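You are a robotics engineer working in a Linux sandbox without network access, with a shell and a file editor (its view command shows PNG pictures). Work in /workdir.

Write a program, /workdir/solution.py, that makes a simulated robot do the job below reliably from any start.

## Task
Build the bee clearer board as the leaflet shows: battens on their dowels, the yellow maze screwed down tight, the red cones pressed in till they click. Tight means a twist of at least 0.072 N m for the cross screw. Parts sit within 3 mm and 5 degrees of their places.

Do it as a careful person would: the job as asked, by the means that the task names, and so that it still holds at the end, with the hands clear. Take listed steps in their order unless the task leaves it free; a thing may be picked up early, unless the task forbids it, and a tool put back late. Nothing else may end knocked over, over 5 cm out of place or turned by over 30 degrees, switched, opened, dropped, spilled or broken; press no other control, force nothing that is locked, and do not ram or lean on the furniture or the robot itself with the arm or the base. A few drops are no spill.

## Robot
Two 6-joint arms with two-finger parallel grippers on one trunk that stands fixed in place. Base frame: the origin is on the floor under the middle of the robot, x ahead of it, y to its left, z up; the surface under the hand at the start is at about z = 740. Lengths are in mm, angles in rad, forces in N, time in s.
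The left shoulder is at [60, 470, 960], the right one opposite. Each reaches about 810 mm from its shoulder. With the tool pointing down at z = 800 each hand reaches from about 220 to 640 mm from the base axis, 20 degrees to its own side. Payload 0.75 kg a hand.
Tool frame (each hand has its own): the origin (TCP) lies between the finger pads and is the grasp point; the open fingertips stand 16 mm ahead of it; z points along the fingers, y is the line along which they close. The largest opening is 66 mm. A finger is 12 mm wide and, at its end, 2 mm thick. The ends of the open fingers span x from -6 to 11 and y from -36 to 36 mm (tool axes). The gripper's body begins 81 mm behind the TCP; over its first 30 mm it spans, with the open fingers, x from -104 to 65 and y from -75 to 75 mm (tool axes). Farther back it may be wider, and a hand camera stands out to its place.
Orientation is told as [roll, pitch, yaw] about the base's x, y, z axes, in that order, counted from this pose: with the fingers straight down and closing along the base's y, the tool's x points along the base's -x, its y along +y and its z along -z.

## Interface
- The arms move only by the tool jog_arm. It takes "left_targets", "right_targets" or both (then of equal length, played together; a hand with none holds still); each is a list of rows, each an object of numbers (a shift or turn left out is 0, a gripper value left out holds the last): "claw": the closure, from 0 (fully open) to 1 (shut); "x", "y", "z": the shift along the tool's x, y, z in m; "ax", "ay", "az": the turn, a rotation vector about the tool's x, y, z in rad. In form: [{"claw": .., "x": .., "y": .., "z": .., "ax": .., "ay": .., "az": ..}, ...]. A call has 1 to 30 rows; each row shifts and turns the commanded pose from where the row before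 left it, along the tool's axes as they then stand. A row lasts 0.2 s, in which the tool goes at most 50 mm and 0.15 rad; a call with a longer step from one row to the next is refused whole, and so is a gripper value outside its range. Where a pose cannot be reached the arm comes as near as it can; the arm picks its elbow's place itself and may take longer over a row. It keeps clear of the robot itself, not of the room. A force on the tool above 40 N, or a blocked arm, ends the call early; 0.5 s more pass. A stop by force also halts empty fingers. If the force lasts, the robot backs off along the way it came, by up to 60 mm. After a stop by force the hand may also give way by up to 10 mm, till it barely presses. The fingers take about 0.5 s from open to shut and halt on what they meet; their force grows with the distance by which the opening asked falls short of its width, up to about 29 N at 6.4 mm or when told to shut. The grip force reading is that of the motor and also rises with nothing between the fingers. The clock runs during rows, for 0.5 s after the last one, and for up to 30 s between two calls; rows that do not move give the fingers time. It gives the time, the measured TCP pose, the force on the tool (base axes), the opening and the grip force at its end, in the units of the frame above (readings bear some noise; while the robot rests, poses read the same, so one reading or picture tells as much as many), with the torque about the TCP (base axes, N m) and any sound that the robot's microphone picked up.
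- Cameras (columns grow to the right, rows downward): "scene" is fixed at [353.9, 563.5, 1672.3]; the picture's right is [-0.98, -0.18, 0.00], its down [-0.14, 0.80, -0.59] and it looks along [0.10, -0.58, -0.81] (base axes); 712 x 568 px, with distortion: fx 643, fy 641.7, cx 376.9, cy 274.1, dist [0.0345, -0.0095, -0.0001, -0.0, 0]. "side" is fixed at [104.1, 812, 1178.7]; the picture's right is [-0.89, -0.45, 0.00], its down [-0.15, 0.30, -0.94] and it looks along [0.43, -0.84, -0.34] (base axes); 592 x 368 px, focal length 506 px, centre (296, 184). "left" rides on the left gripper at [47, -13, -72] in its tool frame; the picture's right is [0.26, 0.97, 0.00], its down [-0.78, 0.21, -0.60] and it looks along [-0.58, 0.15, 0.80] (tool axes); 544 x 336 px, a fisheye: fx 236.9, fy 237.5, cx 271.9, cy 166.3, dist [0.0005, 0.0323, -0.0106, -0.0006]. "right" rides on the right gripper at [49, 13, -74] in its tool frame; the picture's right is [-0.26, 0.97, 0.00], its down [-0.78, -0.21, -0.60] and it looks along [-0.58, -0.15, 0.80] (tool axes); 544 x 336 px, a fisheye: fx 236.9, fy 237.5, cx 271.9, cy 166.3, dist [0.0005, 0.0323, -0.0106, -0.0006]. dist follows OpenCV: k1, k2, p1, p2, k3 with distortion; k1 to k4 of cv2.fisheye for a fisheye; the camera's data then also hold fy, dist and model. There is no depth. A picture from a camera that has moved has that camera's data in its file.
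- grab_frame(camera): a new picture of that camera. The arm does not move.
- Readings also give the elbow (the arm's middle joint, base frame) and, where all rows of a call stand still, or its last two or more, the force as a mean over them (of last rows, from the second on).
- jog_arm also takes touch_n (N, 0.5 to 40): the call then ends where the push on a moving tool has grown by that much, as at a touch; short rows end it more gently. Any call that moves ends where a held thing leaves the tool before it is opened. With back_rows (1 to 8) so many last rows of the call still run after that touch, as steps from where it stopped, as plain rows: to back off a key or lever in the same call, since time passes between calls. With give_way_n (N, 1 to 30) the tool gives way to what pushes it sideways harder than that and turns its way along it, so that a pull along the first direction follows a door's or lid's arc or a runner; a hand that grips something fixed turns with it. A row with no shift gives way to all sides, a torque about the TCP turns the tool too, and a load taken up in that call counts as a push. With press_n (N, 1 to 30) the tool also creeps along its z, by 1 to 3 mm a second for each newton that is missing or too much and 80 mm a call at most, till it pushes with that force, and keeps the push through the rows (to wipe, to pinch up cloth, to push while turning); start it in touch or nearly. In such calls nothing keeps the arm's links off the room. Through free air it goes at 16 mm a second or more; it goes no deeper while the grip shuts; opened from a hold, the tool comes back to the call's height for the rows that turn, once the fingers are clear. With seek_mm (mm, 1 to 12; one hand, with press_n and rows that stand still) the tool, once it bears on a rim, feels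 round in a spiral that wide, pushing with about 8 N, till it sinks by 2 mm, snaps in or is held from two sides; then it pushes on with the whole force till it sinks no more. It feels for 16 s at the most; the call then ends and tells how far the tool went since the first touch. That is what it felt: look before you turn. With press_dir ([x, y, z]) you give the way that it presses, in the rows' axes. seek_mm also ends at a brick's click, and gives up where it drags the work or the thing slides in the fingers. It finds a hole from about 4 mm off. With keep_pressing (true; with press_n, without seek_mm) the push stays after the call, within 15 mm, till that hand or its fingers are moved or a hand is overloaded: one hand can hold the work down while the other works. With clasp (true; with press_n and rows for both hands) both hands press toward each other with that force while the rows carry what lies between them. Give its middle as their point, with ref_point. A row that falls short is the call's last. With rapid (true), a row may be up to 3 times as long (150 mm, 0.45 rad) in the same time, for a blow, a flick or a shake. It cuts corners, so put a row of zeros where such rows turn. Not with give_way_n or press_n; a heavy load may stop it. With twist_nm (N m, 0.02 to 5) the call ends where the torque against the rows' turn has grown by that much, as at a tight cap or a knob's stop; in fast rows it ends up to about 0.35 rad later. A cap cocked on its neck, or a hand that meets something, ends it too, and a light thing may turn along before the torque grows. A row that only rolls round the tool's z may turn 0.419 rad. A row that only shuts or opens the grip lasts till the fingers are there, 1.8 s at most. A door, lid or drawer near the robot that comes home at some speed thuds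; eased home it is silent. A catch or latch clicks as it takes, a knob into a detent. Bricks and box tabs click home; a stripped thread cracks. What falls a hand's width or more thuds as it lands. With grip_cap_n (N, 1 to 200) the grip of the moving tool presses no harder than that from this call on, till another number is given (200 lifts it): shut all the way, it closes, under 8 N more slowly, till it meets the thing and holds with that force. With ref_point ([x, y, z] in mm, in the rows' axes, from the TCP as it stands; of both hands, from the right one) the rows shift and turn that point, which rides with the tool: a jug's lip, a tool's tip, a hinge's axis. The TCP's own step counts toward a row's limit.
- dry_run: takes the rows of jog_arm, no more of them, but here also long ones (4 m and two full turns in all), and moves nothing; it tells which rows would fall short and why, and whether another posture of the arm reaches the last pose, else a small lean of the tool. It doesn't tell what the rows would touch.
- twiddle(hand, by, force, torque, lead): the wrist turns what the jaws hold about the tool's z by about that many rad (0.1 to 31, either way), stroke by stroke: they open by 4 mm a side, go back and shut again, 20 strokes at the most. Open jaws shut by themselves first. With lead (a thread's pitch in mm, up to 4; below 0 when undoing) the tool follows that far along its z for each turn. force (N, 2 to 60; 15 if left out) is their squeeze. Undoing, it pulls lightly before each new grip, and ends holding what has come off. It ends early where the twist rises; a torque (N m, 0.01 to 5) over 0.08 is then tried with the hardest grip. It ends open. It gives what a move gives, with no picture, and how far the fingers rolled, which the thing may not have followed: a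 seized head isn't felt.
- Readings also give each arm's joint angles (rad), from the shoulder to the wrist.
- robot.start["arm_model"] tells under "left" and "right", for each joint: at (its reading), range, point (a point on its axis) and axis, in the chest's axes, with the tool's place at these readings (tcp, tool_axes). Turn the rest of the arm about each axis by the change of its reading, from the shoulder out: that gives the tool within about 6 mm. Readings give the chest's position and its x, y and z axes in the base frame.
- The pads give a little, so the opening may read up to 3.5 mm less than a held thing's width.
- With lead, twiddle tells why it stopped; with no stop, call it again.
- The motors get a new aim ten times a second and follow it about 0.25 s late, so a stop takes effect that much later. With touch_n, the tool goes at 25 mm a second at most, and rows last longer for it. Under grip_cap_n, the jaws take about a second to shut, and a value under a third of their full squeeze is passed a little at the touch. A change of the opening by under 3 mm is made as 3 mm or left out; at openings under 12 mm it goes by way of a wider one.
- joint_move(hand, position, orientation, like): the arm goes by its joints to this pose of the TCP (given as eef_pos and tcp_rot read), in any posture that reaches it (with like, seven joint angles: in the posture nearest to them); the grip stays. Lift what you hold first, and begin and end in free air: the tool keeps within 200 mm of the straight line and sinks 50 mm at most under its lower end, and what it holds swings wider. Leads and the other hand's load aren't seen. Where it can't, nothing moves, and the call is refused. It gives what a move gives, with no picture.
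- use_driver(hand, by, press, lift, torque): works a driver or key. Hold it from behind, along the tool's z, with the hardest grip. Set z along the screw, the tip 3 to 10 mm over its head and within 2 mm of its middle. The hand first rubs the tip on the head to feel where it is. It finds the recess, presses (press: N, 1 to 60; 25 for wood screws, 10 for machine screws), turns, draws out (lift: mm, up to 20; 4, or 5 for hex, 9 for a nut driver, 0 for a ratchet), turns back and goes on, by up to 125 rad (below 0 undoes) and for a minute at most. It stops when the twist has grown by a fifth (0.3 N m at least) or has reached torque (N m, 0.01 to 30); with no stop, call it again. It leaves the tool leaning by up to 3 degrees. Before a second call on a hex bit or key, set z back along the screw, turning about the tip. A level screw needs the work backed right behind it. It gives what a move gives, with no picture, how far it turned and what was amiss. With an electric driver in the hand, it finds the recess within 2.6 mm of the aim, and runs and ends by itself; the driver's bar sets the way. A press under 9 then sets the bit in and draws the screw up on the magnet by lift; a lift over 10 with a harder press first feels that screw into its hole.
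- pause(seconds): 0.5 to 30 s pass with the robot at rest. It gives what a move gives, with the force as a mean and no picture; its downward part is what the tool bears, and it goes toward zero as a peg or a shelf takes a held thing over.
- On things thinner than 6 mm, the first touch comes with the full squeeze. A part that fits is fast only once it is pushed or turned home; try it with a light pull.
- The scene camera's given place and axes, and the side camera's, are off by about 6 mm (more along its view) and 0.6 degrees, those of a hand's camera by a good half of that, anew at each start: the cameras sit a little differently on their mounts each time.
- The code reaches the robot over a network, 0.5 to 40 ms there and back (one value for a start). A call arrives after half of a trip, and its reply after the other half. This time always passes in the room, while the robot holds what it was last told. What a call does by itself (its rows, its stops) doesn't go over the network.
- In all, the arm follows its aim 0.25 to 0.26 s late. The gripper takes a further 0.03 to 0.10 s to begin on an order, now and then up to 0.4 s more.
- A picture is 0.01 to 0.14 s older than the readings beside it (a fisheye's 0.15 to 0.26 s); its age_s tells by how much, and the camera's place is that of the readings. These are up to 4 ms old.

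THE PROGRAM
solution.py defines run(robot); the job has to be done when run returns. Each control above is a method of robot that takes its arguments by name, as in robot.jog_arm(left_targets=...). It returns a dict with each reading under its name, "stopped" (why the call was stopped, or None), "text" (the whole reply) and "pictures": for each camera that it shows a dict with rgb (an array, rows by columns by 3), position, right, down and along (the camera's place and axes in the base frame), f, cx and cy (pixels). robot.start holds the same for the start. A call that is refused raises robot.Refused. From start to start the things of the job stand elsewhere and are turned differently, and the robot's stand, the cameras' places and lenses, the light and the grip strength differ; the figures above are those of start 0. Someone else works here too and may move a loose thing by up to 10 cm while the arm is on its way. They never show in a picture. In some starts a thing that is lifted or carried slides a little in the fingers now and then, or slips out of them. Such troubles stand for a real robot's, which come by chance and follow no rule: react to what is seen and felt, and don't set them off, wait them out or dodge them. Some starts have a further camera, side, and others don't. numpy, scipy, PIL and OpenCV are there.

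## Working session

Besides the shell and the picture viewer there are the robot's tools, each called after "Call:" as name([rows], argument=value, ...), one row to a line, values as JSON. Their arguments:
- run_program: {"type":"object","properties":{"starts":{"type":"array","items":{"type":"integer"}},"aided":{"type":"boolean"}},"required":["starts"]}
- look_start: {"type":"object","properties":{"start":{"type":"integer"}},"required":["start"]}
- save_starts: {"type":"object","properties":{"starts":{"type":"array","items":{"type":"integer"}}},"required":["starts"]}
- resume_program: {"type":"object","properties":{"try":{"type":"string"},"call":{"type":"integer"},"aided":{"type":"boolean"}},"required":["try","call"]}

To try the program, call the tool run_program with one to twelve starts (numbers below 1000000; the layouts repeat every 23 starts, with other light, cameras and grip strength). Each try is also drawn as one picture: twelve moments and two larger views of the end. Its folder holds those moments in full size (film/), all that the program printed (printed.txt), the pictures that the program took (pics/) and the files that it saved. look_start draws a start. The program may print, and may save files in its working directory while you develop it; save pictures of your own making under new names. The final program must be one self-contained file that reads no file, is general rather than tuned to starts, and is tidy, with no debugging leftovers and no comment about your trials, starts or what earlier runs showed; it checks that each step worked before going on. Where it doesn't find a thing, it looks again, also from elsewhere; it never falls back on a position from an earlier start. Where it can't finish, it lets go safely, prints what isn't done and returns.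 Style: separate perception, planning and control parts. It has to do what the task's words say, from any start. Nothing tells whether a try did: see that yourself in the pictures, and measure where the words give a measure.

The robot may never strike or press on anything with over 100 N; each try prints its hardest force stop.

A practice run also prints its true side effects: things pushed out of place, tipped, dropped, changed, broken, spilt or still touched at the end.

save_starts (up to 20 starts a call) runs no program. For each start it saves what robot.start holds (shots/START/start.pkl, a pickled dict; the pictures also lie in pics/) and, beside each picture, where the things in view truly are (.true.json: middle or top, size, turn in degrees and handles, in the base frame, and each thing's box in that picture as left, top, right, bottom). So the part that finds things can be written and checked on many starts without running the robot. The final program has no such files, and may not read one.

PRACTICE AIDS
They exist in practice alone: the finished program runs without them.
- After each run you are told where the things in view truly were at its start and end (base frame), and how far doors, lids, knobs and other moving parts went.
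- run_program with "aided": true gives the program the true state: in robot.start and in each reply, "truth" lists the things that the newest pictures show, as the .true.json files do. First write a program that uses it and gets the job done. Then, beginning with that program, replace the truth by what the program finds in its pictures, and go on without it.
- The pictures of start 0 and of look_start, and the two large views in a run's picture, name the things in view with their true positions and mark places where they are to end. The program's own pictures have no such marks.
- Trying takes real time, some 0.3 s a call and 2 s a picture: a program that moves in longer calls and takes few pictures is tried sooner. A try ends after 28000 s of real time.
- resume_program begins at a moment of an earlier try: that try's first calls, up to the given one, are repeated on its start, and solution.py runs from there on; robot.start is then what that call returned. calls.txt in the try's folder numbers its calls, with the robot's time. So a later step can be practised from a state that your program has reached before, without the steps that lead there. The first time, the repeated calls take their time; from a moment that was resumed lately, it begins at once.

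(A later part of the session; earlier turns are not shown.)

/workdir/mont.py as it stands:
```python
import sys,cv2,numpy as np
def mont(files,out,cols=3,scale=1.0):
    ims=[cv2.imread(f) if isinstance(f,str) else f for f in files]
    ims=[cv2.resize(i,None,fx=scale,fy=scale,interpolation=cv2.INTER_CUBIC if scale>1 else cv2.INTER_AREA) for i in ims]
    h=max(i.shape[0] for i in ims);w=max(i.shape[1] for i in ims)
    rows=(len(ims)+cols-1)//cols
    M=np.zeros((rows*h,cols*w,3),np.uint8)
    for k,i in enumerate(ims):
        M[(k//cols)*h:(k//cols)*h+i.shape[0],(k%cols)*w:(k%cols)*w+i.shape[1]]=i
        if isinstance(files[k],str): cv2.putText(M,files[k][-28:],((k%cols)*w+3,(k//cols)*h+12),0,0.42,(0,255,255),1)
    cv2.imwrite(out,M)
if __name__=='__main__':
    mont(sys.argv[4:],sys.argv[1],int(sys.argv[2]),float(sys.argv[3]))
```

View /workdir/v/a.png

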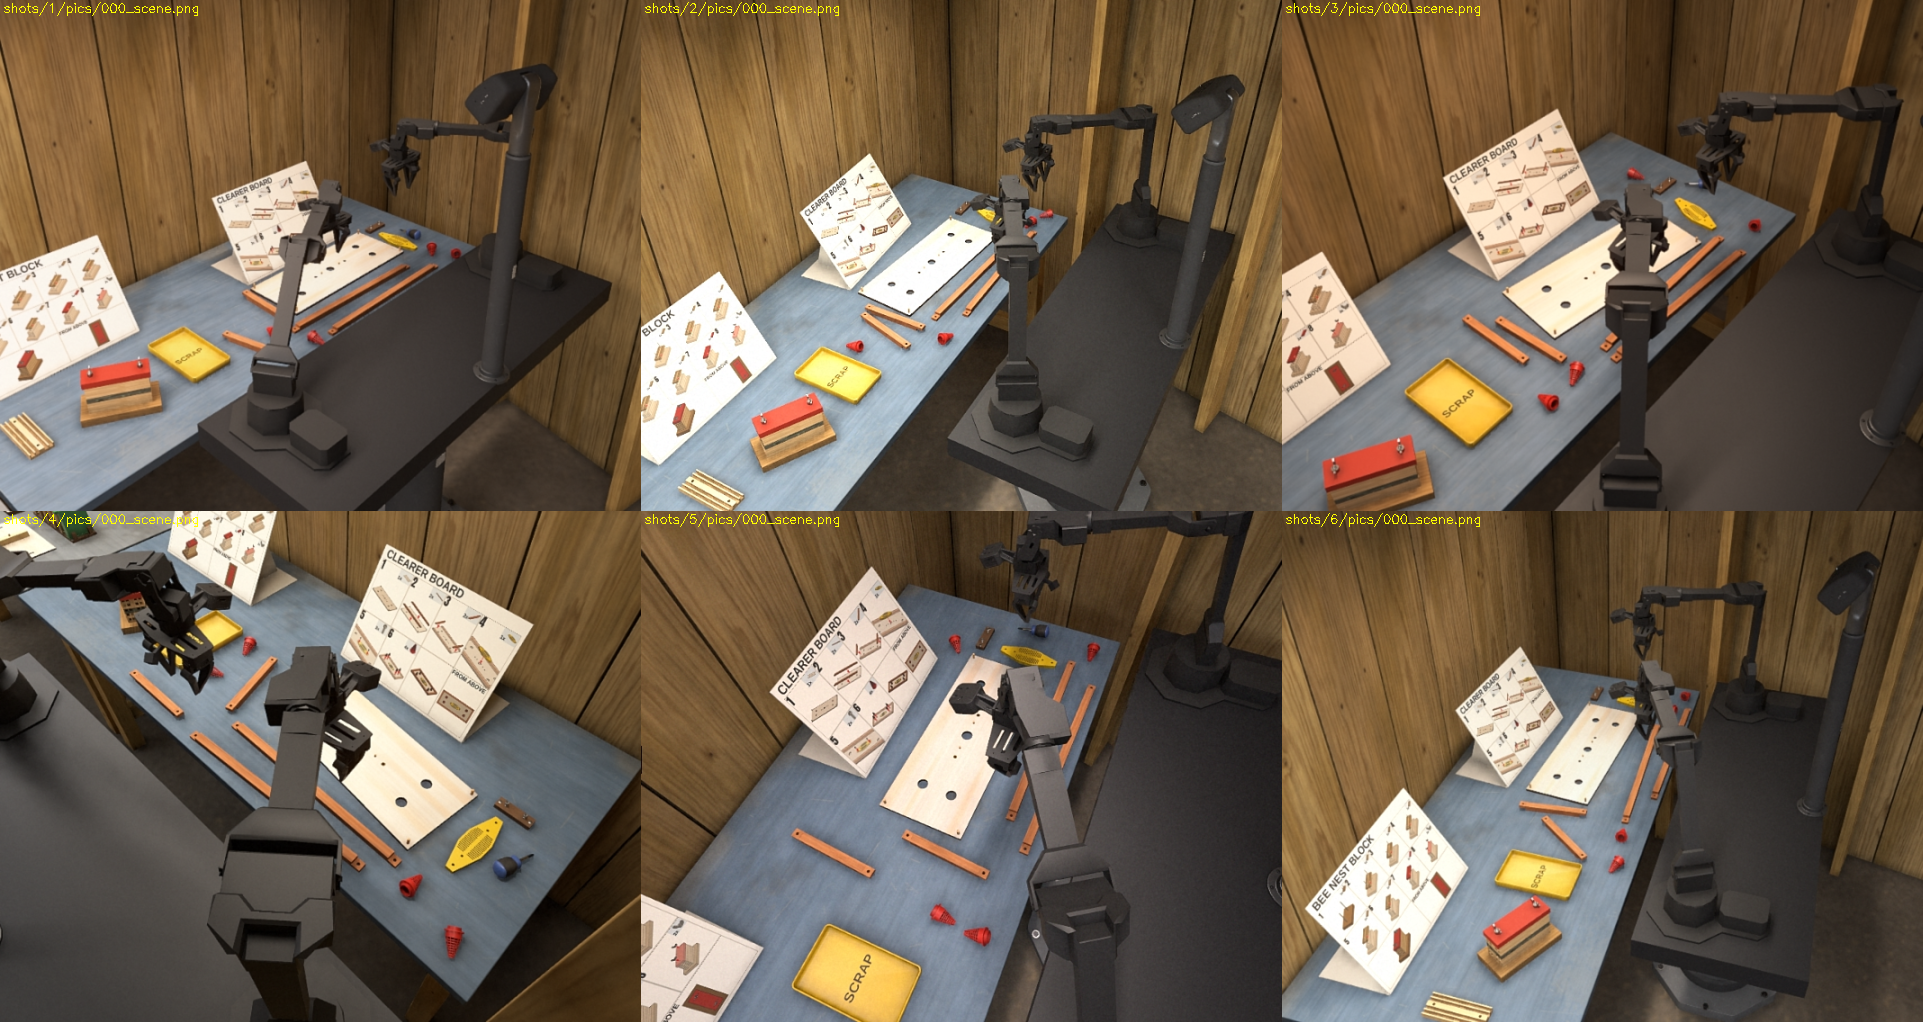

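View /workdir/v/b.png

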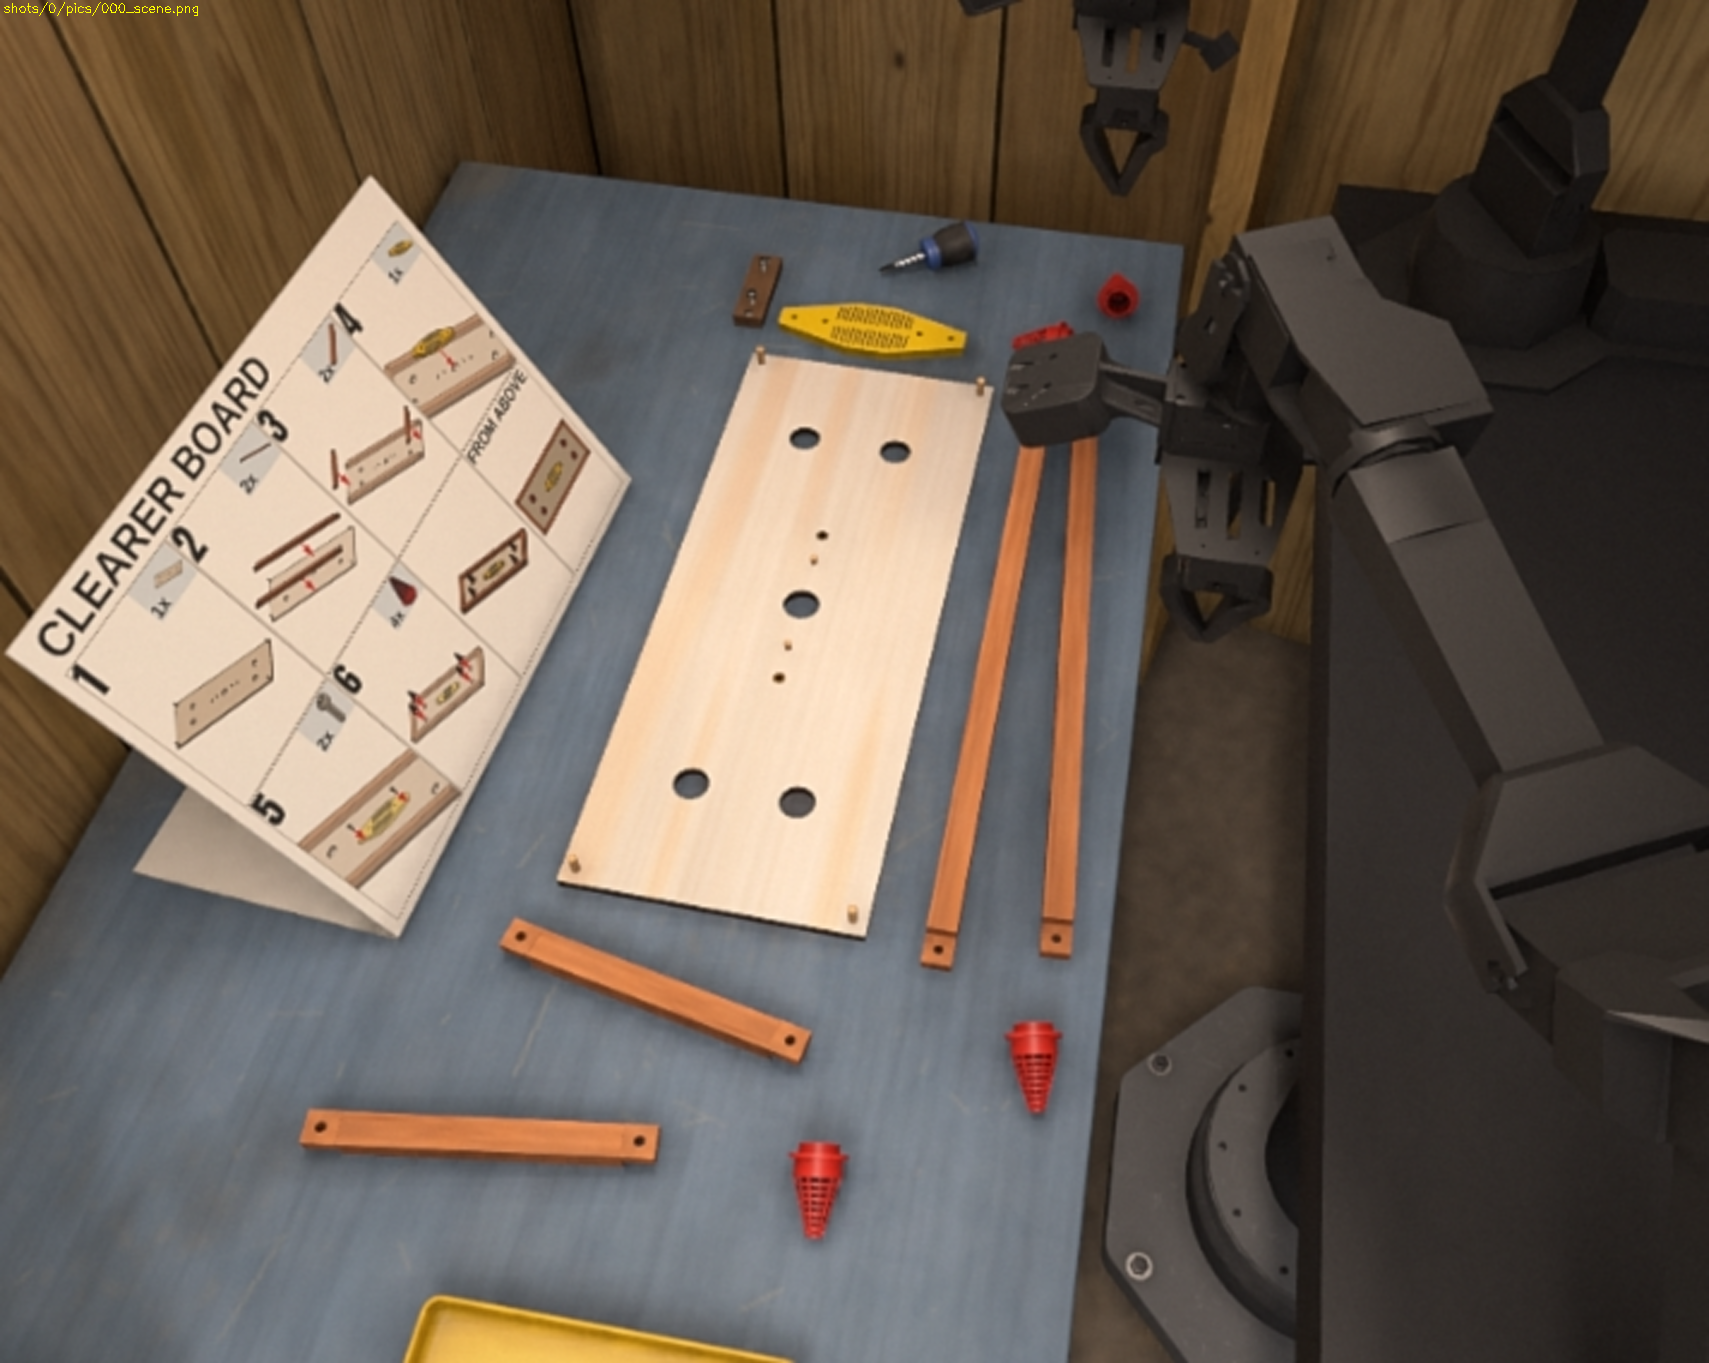

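View /workdir/v/c.png

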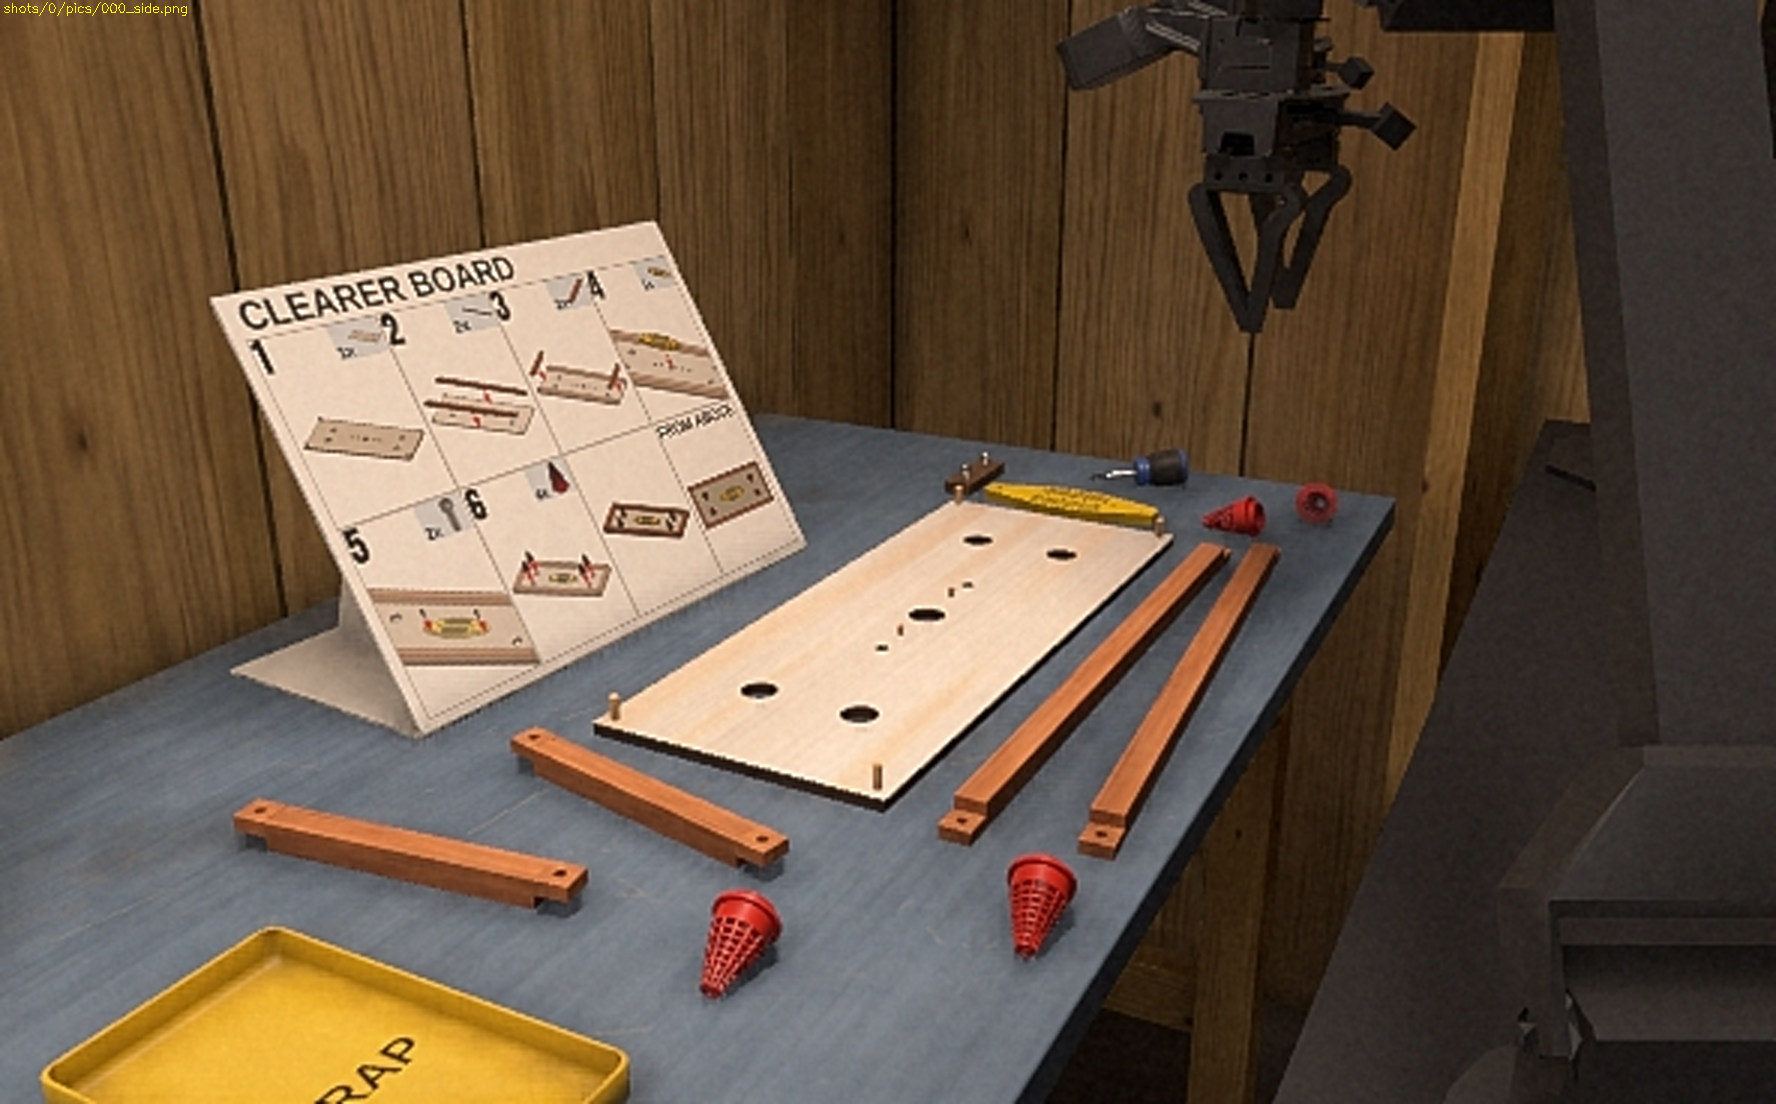

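```bash
cd /workdir; cat > lay.py <<'E'
import json,glob,numpy as np,cv2,pickle
from mont import mont
def things(s):
    T={}
    for f in glob.glob(f'shots/{s}/pics/*.true.json'):
        for t in json.load(open(f))['things']:
            T[(t['name'],tuple(t['centre']))]=t
    return list(T.values())
if __name__=='__main__':
    ims=[]
    for s in range(24):
        im=np.full((330,640,3),255,np.uint8)
        P=lambda x,y:(int(300-y*0.45),int(330-(x-100)*0.45))
        for y in (470,-470): cv2.circle(im,P(60,y),int(0.45*300),(200,200,200));cv2.circle(im,P(60,y),int(0.45*600),(200,200,200))
        for t in things(s):
            c=t['centre'];a=np.radians(t['yaw']);L,W,_=t['size']
            u=np.array([np.cos(a),np.sin(a)]);v=np.array([-u[1],u[0]])
            col={'escape cone':(0,0,255),'escape maze':(0,200,200),'stubby screwdriver':(255,0,0),'clearer board':(0,0,0)}.get(t['name'],(0,100,200))
            if t['name']=='escape cone': cv2.circle(im,P(*c[:2]),8,col,2 if t['tilt']>30 else -1);continue
            pts=np.array([P(*(c[:2]+u*L/2*i+v*W/2*j)) for i,j in((1,1),(1,-1),(-1,-1),(-1,1))])
            cv2.polylines(im,[pts],True,col,1)
            for h in t.get('handles',[]): cv2.circle(im,P(*h[:2]),5,col,-1)
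        cv2.putText(im,str(s),(5,20),0,0.7,(0,0,0),2);cv2.rectangle(im,(0,0),(639,329),0)
        ims.append(im)
    mont(ims,'v/a.png',4,0.78)
    for s in range(40):
        st=pickle.load(open(f'shots/{s}/start.pkl','rb'))
        T=things(s)
        b=[t for t in T if t['name']=='clearer board'][0]
        print(s,len(T),b['centre'],b['size'],b['yaw'],list(st['pictures']),st['pictures']['scene']['position'],st['pictures']['scene']['rgb'].shape[:2],st['pictures']['scene']['f'],st['pictures']['left']['rgb'].shape[:2],st['pictures']['left']['f'],st['pictures']['left'].get('model'))
    print(set((t['name'],tuple(t['size']),round(t['tilt']/10)) for s in range(40) for t in things(s)))
E
python3 lay.py
```

```text
0 11 [553.0, -135.0, 753.0] [520.0, 210.0, 26.0] -91.0 ['scene', 'right', 'left', 'side'] [ 353.9  563.5 1672.3] (568, 712) 643.0 (336, 544) 236.9 fisheye
1 12 [529.0, -199.0, 753.0] [520.0, 210.0, 26.0] -90.0 ['scene', 'right', 'left', 'side'] [-883.4 1282.5 1953.3] (568, 712) 793.8 (336, 544) 236.9 fisheye
2 10 [643.0, -78.0, 753.0] [520.0, 210.0, 26.0] -95.0 ['scene', 'right', 'left', 'side'] [-424.6 1562.  2214.7] (568, 712) 793.8 (336, 544) 236.9 fisheye
3 10 [576.0, -89.0, 753.0] [520.0, 210.0, 26.0] -98.0 ['scene', 'right', 'left', 'side'] [-305.6  982.3 2038.1] (568, 712) 793.8 (336, 544) 236.9 fisheye
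4 12 [580.0, -128.0, 753.0] [520.0, 210.0, 26.0] -97.0 ['scene', 'right', 'left', 'side'] [-7.0000e-01 -5.9820e+02  1.6602e+03] (568, 712) 558.1 (336, 544) 236.9 fisheye
5 12 [528.0, -142.0, 753.0] [520.0, 210.0, 26.0] -91.0 ['scene', 'right', 'left', 'side'] [ 229.4  446.2 1727.6] (568, 712) 507.1 (336, 544) 236.9 fisheye
6 11 [543.0, -186.0, 753.0] [520.0, 210.0, 26.0] -94.0 ['scene', 'right', 'left', 'side'] [ -88.7 1643.6 2236.9] (568, 712) 793.8 (336, 544) 236.9 fisheye
7 11 [606.0, -136.0, 753.0] [520.0, 210.0, 26.0] -93.0 ['scene', 'right', 'left', 'side'] [ -49.5  967.4 2196.7] (568, 712) 793.8 (336, 544) 236.9 fisheye
8 11 [602.0, -91.0, 753.0] [520.0, 210.0, 26.0] -87.0 ['scene', 'right', 'left', 'side'] [ -11.7  808.  1759.7] (568, 712) 793.8 (336, 544) 236.9 fisheye
9 13 [527.0, -192.0, 753.0] [520.0, 210.0, 26.0] -91.0 ['scene', 'right', 'left', 'side'] [ 692.2  554.9 1493.8] (568, 712) 648.0 (336, 544) 236.9 fisheye
10 11 [528.0, -138.0, 753.0] [520.0, 210.0, 26.0] -90.0 ['scene', 'right', 'left', 'side'] [-635.7  827.7 1888.9] (568, 712) 793.8 (336, 544) 236.9 fisheye
11 11 [566.0, -145.0, 753.0] [520.0, 210.0, 26.0] -92.0 ['scene', 'right', 'left', 'side'] [ 282.7  747.3 1426.7] (568, 712) 616.0 (336, 544) 236.9 fisheye
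12 11 [548.0, -142.0, 753.0] [520.0, 210.0, 26.0] -93.0 ['scene', 'right', 'left', 'side'] [ 793.3  652.3 1468.4] (568, 712) 535.3 (336, 544) 236.9 fisheye
13 11 [575.0, -118.0, 753.0] [520.0, 210.0, 26.0] -89.0 ['scene', 'right', 'left', 'side'] [ -47.6  687.8 1856.8] (568, 712) 793.8 (336, 544) 236.9 fisheye
14 11 [547.0, -130.0, 753.0] [520.0, 210.0, 26.0] -89.0 ['scene', 'right', 'left', 'side'] [ 165.3  438.6 1736.4] (568, 712) 614.3 (336, 544) 236.9 fisheye
15 10 [634.0, -95.0, 753.0] [520.0, 210.0, 26.0] -91.0 ['scene', 'right', 'left', 'side'] [ -26.4  781.9 1771.3] (568, 712) 793.8 (336, 544) 236.9 fisheye
16 12 [539.0, -126.0, 753.0] [520.0, 210.0, 26.0] -93.0 ['scene', 'right', 'left', 'side'] [-564.4  837.4 2077.1] (568, 712) 793.8 (336, 544) 236.9 fisheye
17 11 [610.0, -84.0, 753.0] [520.0, 210.0, 26.0] -93.0 ['scene', 'right', 'left', 'side'] [-292.9  698.3 2290.5] (568, 712) 793.8 (336, 544) 236.9 fisheye
18 11 [591.0, -100.0, 753.0] [520.0, 210.0, 26.0] -90.0 ['scene', 'right', 'left', 'side'] [ 156.6  731.6 1437.3] (568, 712) 631.6 (336, 544) 236.9 fisheye
19 11 [557.0, -132.0, 753.0] [520.0, 210.0, 26.0] -96.0 ['scene', 'right', 'left', 'side'] [ 237.6  541.5 1639.1] (568, 712) 592.1 (336, 544) 236.9 fisheye
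20 11 [636.0, -79.0, 753.0] [520.0, 210.0, 26.0] -92.0 ['scene', 'right', 'left', 'side'] [ 251.8  820.8 1396.2] (568, 712) 650.6 (336, 544) 236.9 fisheye
21 10 [640.0, -91.0, 753.0] [520.0, 210.0, 26.0] -91.0 ['scene', 'right', 'left', 'side'] [ -77.   917.7 1714.8] (568, 712) 793.8 (336, 544) 236.9 fisheye
22 11 [571.0, -150.0, 753.0] [520.0, 210.0, 26.0] -89.0 ['scene', 'right', 'left', 'side'] [-404.2 1675.4 2050.4] (568, 712) 793.8 (336, 544) 236.9 fisheye
23 13 [553.0, -136.0, 753.0] [520.0, 210.0, 26.0] -91.0 ['scene', 'right', 'left', 'side'] [ 123.7  499.6 1669.9] (568, 712) 707.4 (336, 544) 236.9 fisheye
24 12 [529.0, -199.0, 753.0] [520.0, 210.0, 26.0] -90.0 ['scene', 'right', 'left', 'side'] [-395.   836.7 2026.1] (568, 712) 793.8 (336, 544) 236.9 fisheye
25 10 [643.0, -78.0, 753.0] [520.0, 210.0, 26.0] -95.0 ['scene', 'right', 'left', 'side'] [ 857.9  420.3 1748. ] (568, 712) 500.2 (336, 544) 236.9 fisheye
26 10 [576.0, -89.0, 753.0] [520.0, 210.0, 26.0] -98.0 ['scene', 'right', 'left', 'side'] [ 183.9  422.  1707.5] (568, 712) 522.6 (336, 544) 236.9 fisheye
27 11 [580.0, -128.0, 753.0] [520.0, 210.0, 26.0] -97.0 ['scene', 'right', 'left', 'side'] [  -8.1 1153.3 2127.1] (568, 712) 793.8 (336, 544) 236.9 fisheye
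28 11 [528.0, -142.0, 753.0] [520.0, 210.0, 26.0] -91.0 ['scene', 'right', 'left', 'side'] [-166.   600.6 1906.6] (568, 712) 754.5 (336, 544) 236.9 fisheye
29 11 [543.0, -186.0, 753.0] [520.0, 210.0, 26.0] -94.0 ['scene', 'right', 'left', 'side'] [ -43.  1155.6 2043.8] (568, 712) 793.8 (336, 544) 236.9 fisheye
30 10 [606.0, -136.0, 753.0] [520.0, 210.0, 26.0] -93.0 ['scene', 'right', 'left', 'side'] [-487.6  834.5 2049.8] (568, 712) 793.8 (336, 544) 236.9 fisheye
31 11 [602.0, -91.0, 753.0] [520.0, 210.0, 26.0] -87.0 ['scene', 'right', 'left', 'side'] [ 255.4  501.  1660.4] (568, 712) 601.7 (336, 544) 236.9 fisheye
32 11 [527.0, -192.0, 753.0] [520.0, 210.0, 26.0] -91.0 ['scene', 'right', 'left', 'side'] [  53.   862.3 1686.6] (568, 712) 793.8 (336, 544) 236.9 fisheye
33 11 [528.0, -137.0, 753.0] [520.0, 210.0, 26.0] -90.0 ['scene', 'right', 'left', 'side'] [-198.6 1238.8 1760.7] (568, 712) 793.8 (336, 544) 236.9 fisheye
34 11 [566.0, -145.0, 753.0] [520.0, 210.0, 26.0] -91.0 ['scene', 'right', 'left', 'side'] [-318.7  998.  2034.3] (568, 712) 793.8 (336, 544) 236.9 fisheye
35 12 [548.0, -142.0, 753.0] [520.0, 210.0, 26.0] -93.0 ['scene', 'right', 'left', 'side'] [ 797.5 -744.2 1561.5] (568, 712) 566.9 (336, 544) 236.9 fisheye
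36 13 [575.0, -118.0, 753.0] [520.0, 210.0, 26.0] -89.0 ['scene', 'right', 'left', 'side'] [ 794.8 -729.3 1532. ] (568, 712) 571.4 (336, 544) 236.9 fisheye
37 13 [547.0, -130.0, 753.0] [520.0, 210.0, 26.0] -89.0 ['scene', 'right', 'left', 'side'] [ 824.6 -525.2 1735.4] (568, 712) 609.1 (336, 544) 236.9 fisheye
38 10 [634.0, -95.0, 753.0] [520.0, 210.0, 26.0] -91.0 ['scene', 'right', 'left', 'side'] [-362.   866.4 2071.9] (568, 712) 793.8 (336, 544) 236.9 fisheye
39 11 [539.0, -126.0, 753.0] [520.0, 210.0, 26.0] -93.0 ['scene', 'right', 'left', 'side'] [ -91.3  646.9 1969.1] (568, 712) 780.2 (336, 544) 236.9 fisheye
{('short batten', (210.0, 20.0, 18.0), 0), ('stubby screwdriver', (95.0, 36.0, 33.0), 0), ('escape cone', (36.0, 36.0, 52.0), 11), ('escape maze', (164.0, 56.0, 10.0), 0), ('leaflet', (420.0, 193.0, 265.0), 0), ('cross screw', (9.0, 9.0, 20.0), 0), ('long batten', (520.0, 20.0, 18.0), 0), ('clearer board', (520.0, 210.0, 26.0), 0)}
```

View /workdir/v/a.png

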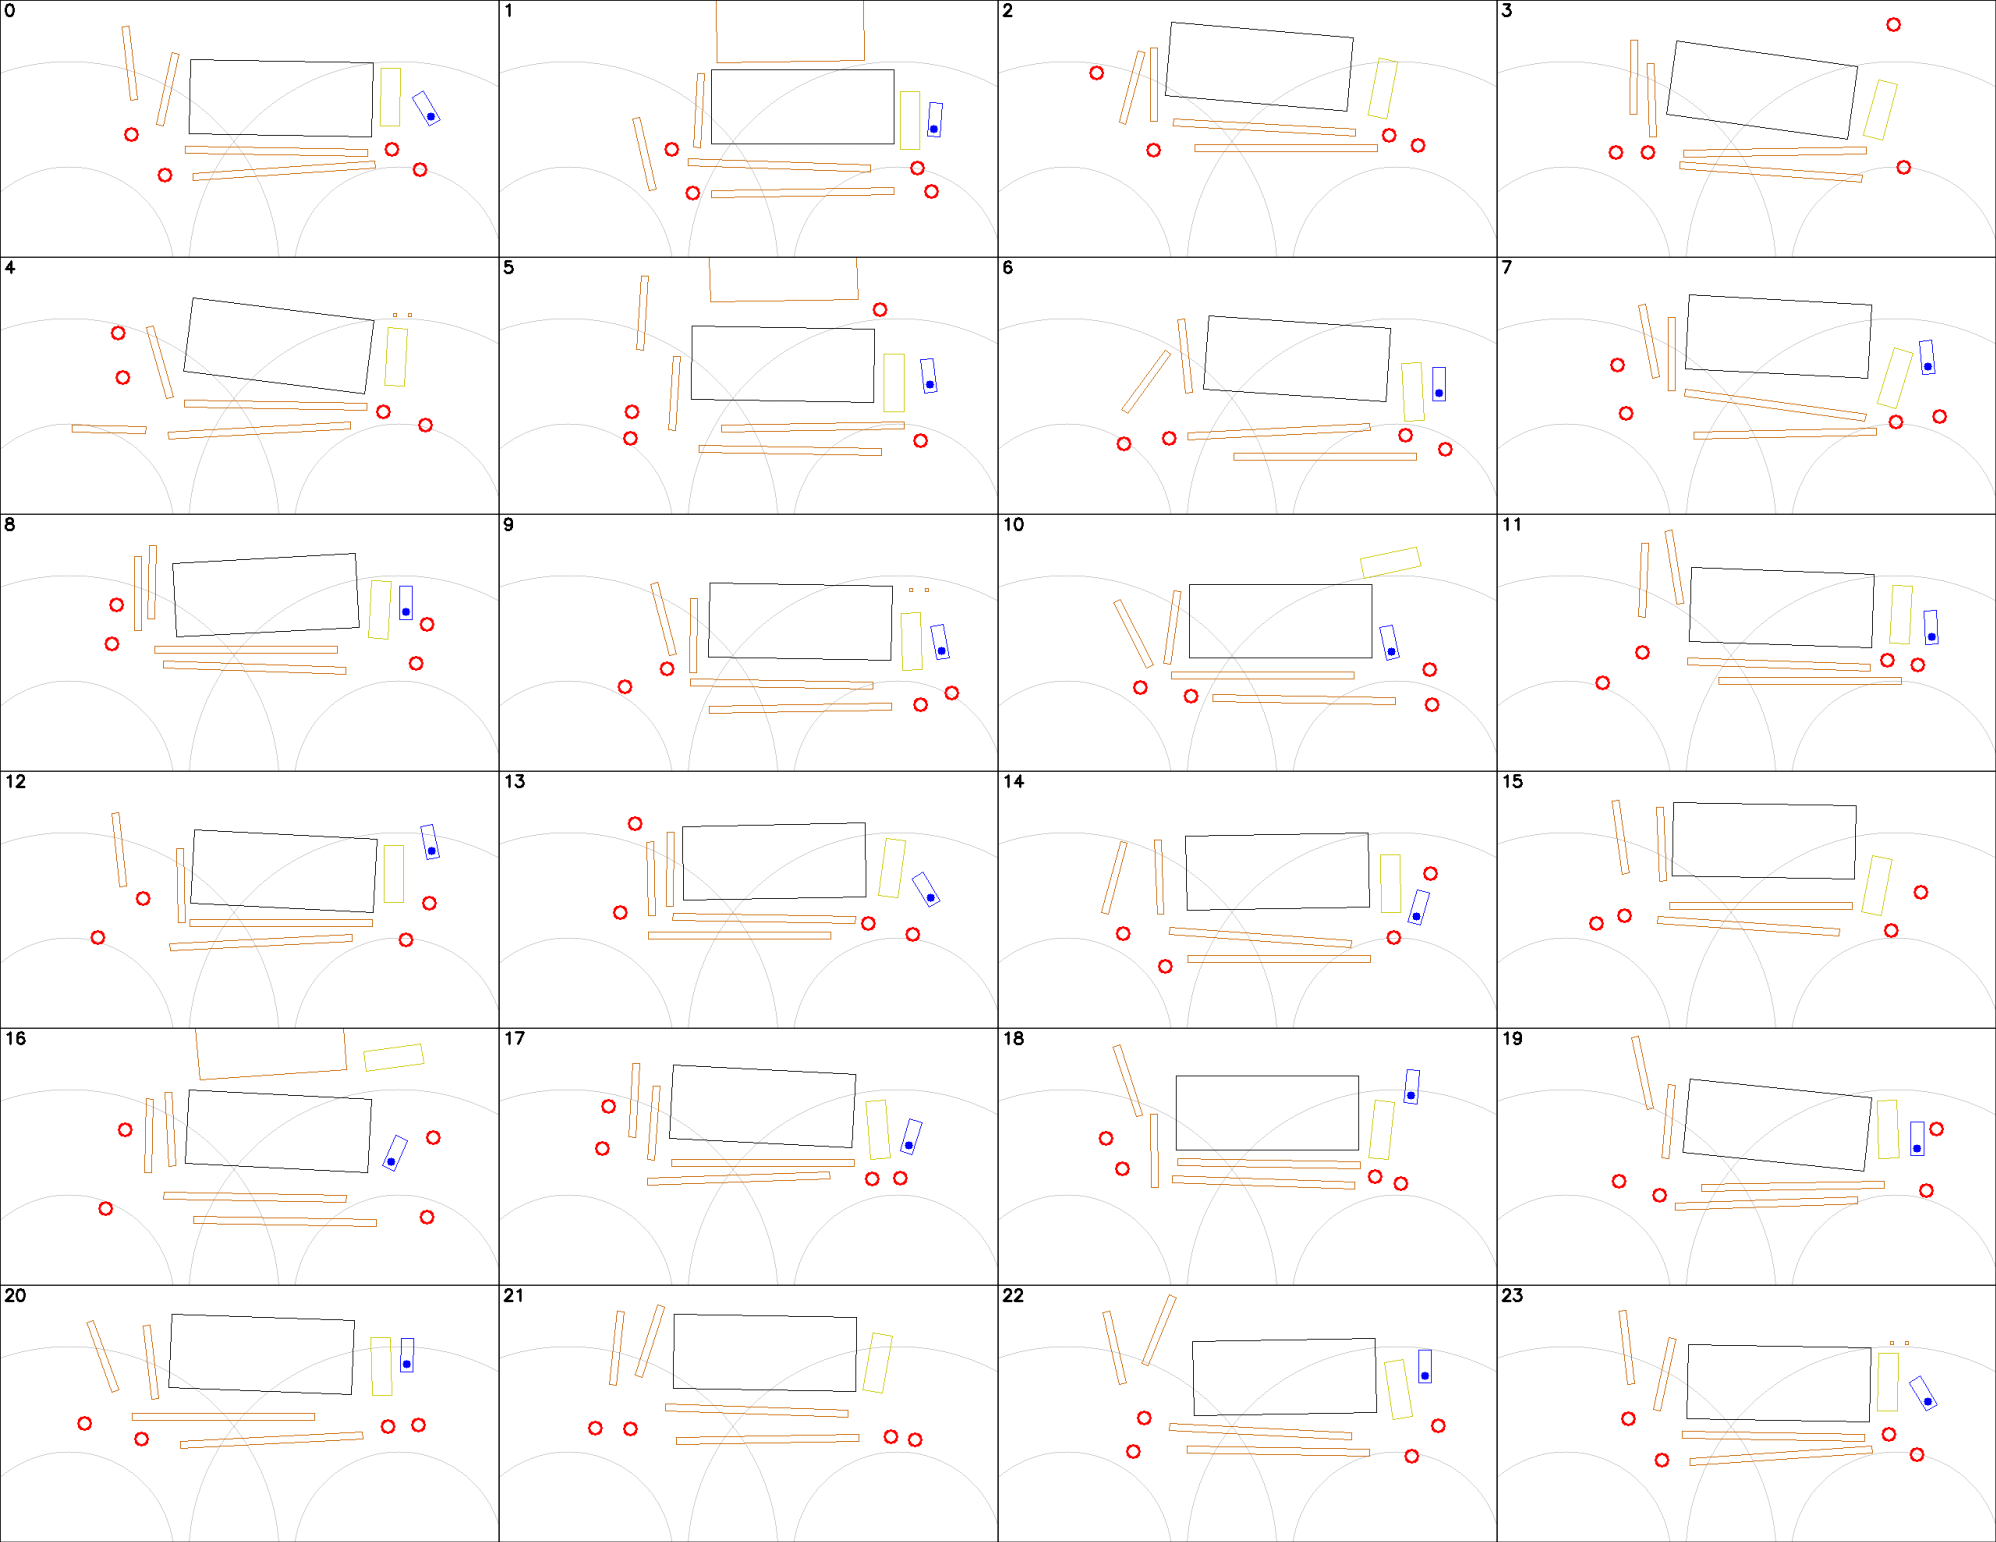

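```bash
cd /workdir; cat > solution.py <<'E'
import os,sys,time,numpy as np
from scipy.spatial.transform import Rotation as Rot
R0=np.diag([-1.,1,-1])
def Rof(rpy): return Rot.from_euler('xyz',rpy).as_matrix()@R0
def run(robot):
    print(os.getcwd(),os.listdir('.'),os.path.exists('/workdir/lay.py'),sys.version,os.cpu_count(),[a for a in dir(robot) if not a.startswith('_')])
    s=robot.start
    print(s.get('truth'))
    cmd={h:[np.array(s[h+'_eef_pos']),Rof(s[h+'_tcp_rot'])] for h in('left','right')}
    def go(h,p,rpy,**k):
        p0,Ra=cmd[h];Rb=Rof(rpy);p=np.array(p,float)
        rv=Rot.from_matrix(Ra.T@Rb).as_rotvec()
        n=int(max(np.linalg.norm(p-p0)/40,np.linalg.norm(rv)/0.13))+1
        rows=[];R=Ra
        for i in range(n):
            d=R.T@(p-p0)/n/1000;rows.append(dict(x=d[0],y=d[1],z=d[2],ax=rv[0]/n,ay=rv[1]/n,az=rv[2]/n,**k));R=R@Rot.from_rotvec(rv/n).as_matrix()
        t=time.time();r=robot.jog_arm(**{h+'_targets':rows})
        cmd[h]=[p,Rb]
        print('go',h,p,rpy,'->',r[h+'_eef_pos'],r[h+'_tcp_rot'],r[h+'_force'],r[h+'_ft_torque'],r[h+'_joint angles'],r['stopped'],list(r['pictures']),round(time.time()-t,2),r['time_s'])
        return r
    def pic(c):
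        t=time.time();r=robot.grab_frame(camera=c);print('pic',c,round(time.time()-t,2),r.get('time_s'));return r
    r=go('right',[550,-450,900],[0,0,0]);print(r['text']);print(r.keys())
    r=pic('right');print(r['text']);print(r.get('truth'))
    go('right',[550,-450,900],[0,0,0]);go('right',[550,-450,900],[0,0,0])
    go('right',[600,-470,830],[0,0,0]);pic('right')
    go('right',[640,-480,810],[0,-0.2,0]);pic('right');pic('scene');pic('side')
    go('right',[540,-450,800],[0,0,0]);pic('right')
    go('right',[520,-550,810],[0,0,0]);pic('right')
    go('right',[410,-450,810],[0,0,0]);pic('right')
    go('right',[410,-450,810],[0,0,0],claw=1);pic('right')
    go('right',[420,-380,800],[0,0,0],claw=0);pic('right')
    go('right',[550,-220,800],[0,0,0.4]);pic('right');pic('scene');pic('side')
    go('right',[550,-220,950],[0,0,0.4]);pic('right')
    go('left',[450,293,900],[0,0,0]);pic('left')
    go('left',[450,293,805],[0,0,0]);pic('left')
    go('left',[470,150,805],[0,0,0]);pic('left');pic('scene');pic('side')
    go('left',[550,50,1050],[0,-0.8,-0.7]);pic('left')
E
```

```text
(no output)
```

Call:
run_program(starts=[0], aided=true)

```text
start 0: the program ran to its end; ended at 22 s after 36 calls; force stops 0; side effects: none; picture: runs/003_start0/film.png
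truly, at the start (base frame, mm): clearer board middle [553.0, -135.0, 753.0], turned -91.0 degrees; long batten middle [347.0, -143.0, 749.0], turned -86.0 degrees; short batten middle [579.0, 189.0, 749.0], turned -12.0 degrees; long batten middle [403.0, -122.0, 749.0], turned -91.0 degrees; short batten middle [654.0, 297.0, 749.0], turned -173.0 degrees; escape maze middle [557.0, -446.0, 745.0], turned -1.0 degrees; escape cone middle [334.0, 197.0, 752.0], turned 156.0 degrees; escape cone middle [451.0, 293.0, 752.0], turned 133.0 degrees; escape cone middle [408.0, -451.0, 752.0], turned -42.0 degrees; escape cone middle [350.0, -530.0, 752.0], turned -74.0 degrees; stubby screwdriver middle [524.0, -548.0, 756.0], turned 31.0 degrees
truly, at the end (base frame, mm): clearer board middle [553.0, -135.0, 753.0], turned -91.0 degrees; long batten middle [347.0, -143.0, 749.0], turned -86.0 degrees; short batten middle [579.0, 189.0, 749.0], turned -12.0 degrees; long batten middle [403.0, -122.0, 749.0], turned -91.0 degrees; short batten middle [654.0, 297.0, 749.0], turned -173.0 degrees; escape maze middle [557.0, -446.0, 745.0], turned -1.0 degrees; escape cone middle [334.0, 197.0, 752.0], turned 156.0 degrees; escape cone middle [451.0, 293.0, 752.0], turned 133.0 degrees; escape cone middle [408.0, -451.0, 752.0], turned -42.0 degrees; escape cone middle [350.0, -530.0, 752.0], turned -74.0 degrees; cross screw middle [667.0, -458.0, 754.0], turned -90.0 degrees; cross screw middle [667.0, -502.0, 754.0], turned -90.0 degrees; leaflet middle [831.0, -39.0, 873.0], turned -95.0 degrees; stubby screwdriver middle [524.0, -548.0, 756.0], turned 31.0 degrees
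, 0.84, 0.0, 1.093, 0.014, 1.018, -0.021] None [] 0.44 5.5
pic right 0.86 None
pic scene 1.29 None
pic side 0.38 None
go right [ 540. -450.  800.] [0, 0, 0] -> [540.8, -451.1, 792.1] [0.009, 0.017, 0.003] [6.5, -0.9, -2.2] [0.02, 0.04, 0.07] [0.035, 0.675, 0.0, 1.478, 0.012, 1.005, 0.024] None [] 0.47 6.7
pic right 0.61 None
go right [ 520. -550.  810.] [0, 0, 0] -> [519.8, -547.6, 800.3] [0.014, 0.017, -0.001] [6.1, -1.7, -2.3] [-0.01, 0.03, -0.03] [-0.173, 0.62, 0.0, 1.552, 0.014, 0.99, -0.18] None [] 0.57 7.9
pic right 0.62 None
go right [ 410. -450.  810.] [0, 0, 0] -> [413.8, -449.7, 806.6] [0.011, 0.009, 0.002] [4.6, 0.8, -1.8] [0.03, 0.04, 0.04] [0.051, 0.321, 0.0, 2.07, 0.016, 0.759, 0.037] None [] 0.55 9.2
pic right 0.67 None
go right [ 410. -450.  810.] [0, 0, 0] -> [411.9, -449.7, 806.7] [0.01, 0.009, -0.007] [2.8, -0.5, -2.5] [-0.03, 0.0, -0.04] [0.052, 0.318, 0.0, 2.075, 0.016, 0.757, 0.045] None [] 0.5 10.4
pic right 0.66 None
go right [ 420. -380.  800.] [0, 0, 0] -> [420.0, -380.9, 801.7] [0.007, 0.002, 0.002] [-5.1, -0.8, 0.4] [0.01, -0.02, 0.05] [0.239, 0.368, 0.0, 2.011, 0.009, 0.763, 0.23] None [] 0.43 11.3
pic right 0.95 None
go right [ 550. -220.  800.] [0, 0, 0.4] -> [548.7, -224.4, 800.3] [-0.002, 0.007, 0.389] [-5.7, -3.3, 1.4] [0.04, 0.02, -0.08] [0.466, 0.873, 0.0, 1.061, 0.0, 1.215, 0.077] None [] 0.66 13.1
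pic right 0.65 None
pic scene 0.72 None
pic side 0.34 None
go right [ 550. -220.  950.] [0, 0, 0.4] -> [553.0, -223.0, 935.1] [-0.003, 0.03, 0.387] [-0.4, -0.1, -0.8] [0.04, -0.01, -0.05] [0.464, 0.805, 0.0, 0.733, -0.002, 1.634, 0.075] None [] 0.56 14.5
pic right 0.62 None
go left [450. 293. 900.] [0, 0, 0] -> [448.2, 288.9, 904.5] [-0.014, -0.004, 0.002] [0.6, -1.4, 1.6] [0.0, 0.06, 0.06] [0.431, 0.323, 0.0, 1.663, 0.012, 1.147, 0.428] None [] 0.85 16.9
pic left 0.74 None
go left [450. 293. 805.] [0, 0, 0] -> [450.5, 288.0, 810.6] [-0.014, -0.004, 0.002] [0.6, -0.5, 0.7] [0.02, 0.04, 0.04] [0.431, 0.49, 0.0, 1.751, 0.016, 0.892, 0.421] None [] 0.52 18.0
pic left 0.71 None
go left [470. 150. 805.] [0, 0, 0] -> [466.8, 149.8, 806.1] [-0.007, 0.008, -0.007] [-4.5, 4.4, 1.6] [0.01, 0.05, -0.05] [0.663, 0.754, 0.0, 1.272, 0.012, 1.119, 0.649] None [] 0.52 19.4
pic left 0.86 None
pic scene 0.72 None
pic side 0.35 None
go left [ 550.   50. 1050.] [0, -0.8, -0.7] -> [547.7, 49.6, 1030.2] [-0.017, -0.761, -0.689] [0.1, -1.5, -2.1] [0.06, 0.05, 0.08] [0.71, 0.545, 0.0, 1.063, 0.003, 0.775, 0.012] None [] 0.87 21.8
pic left 0.62 None
```

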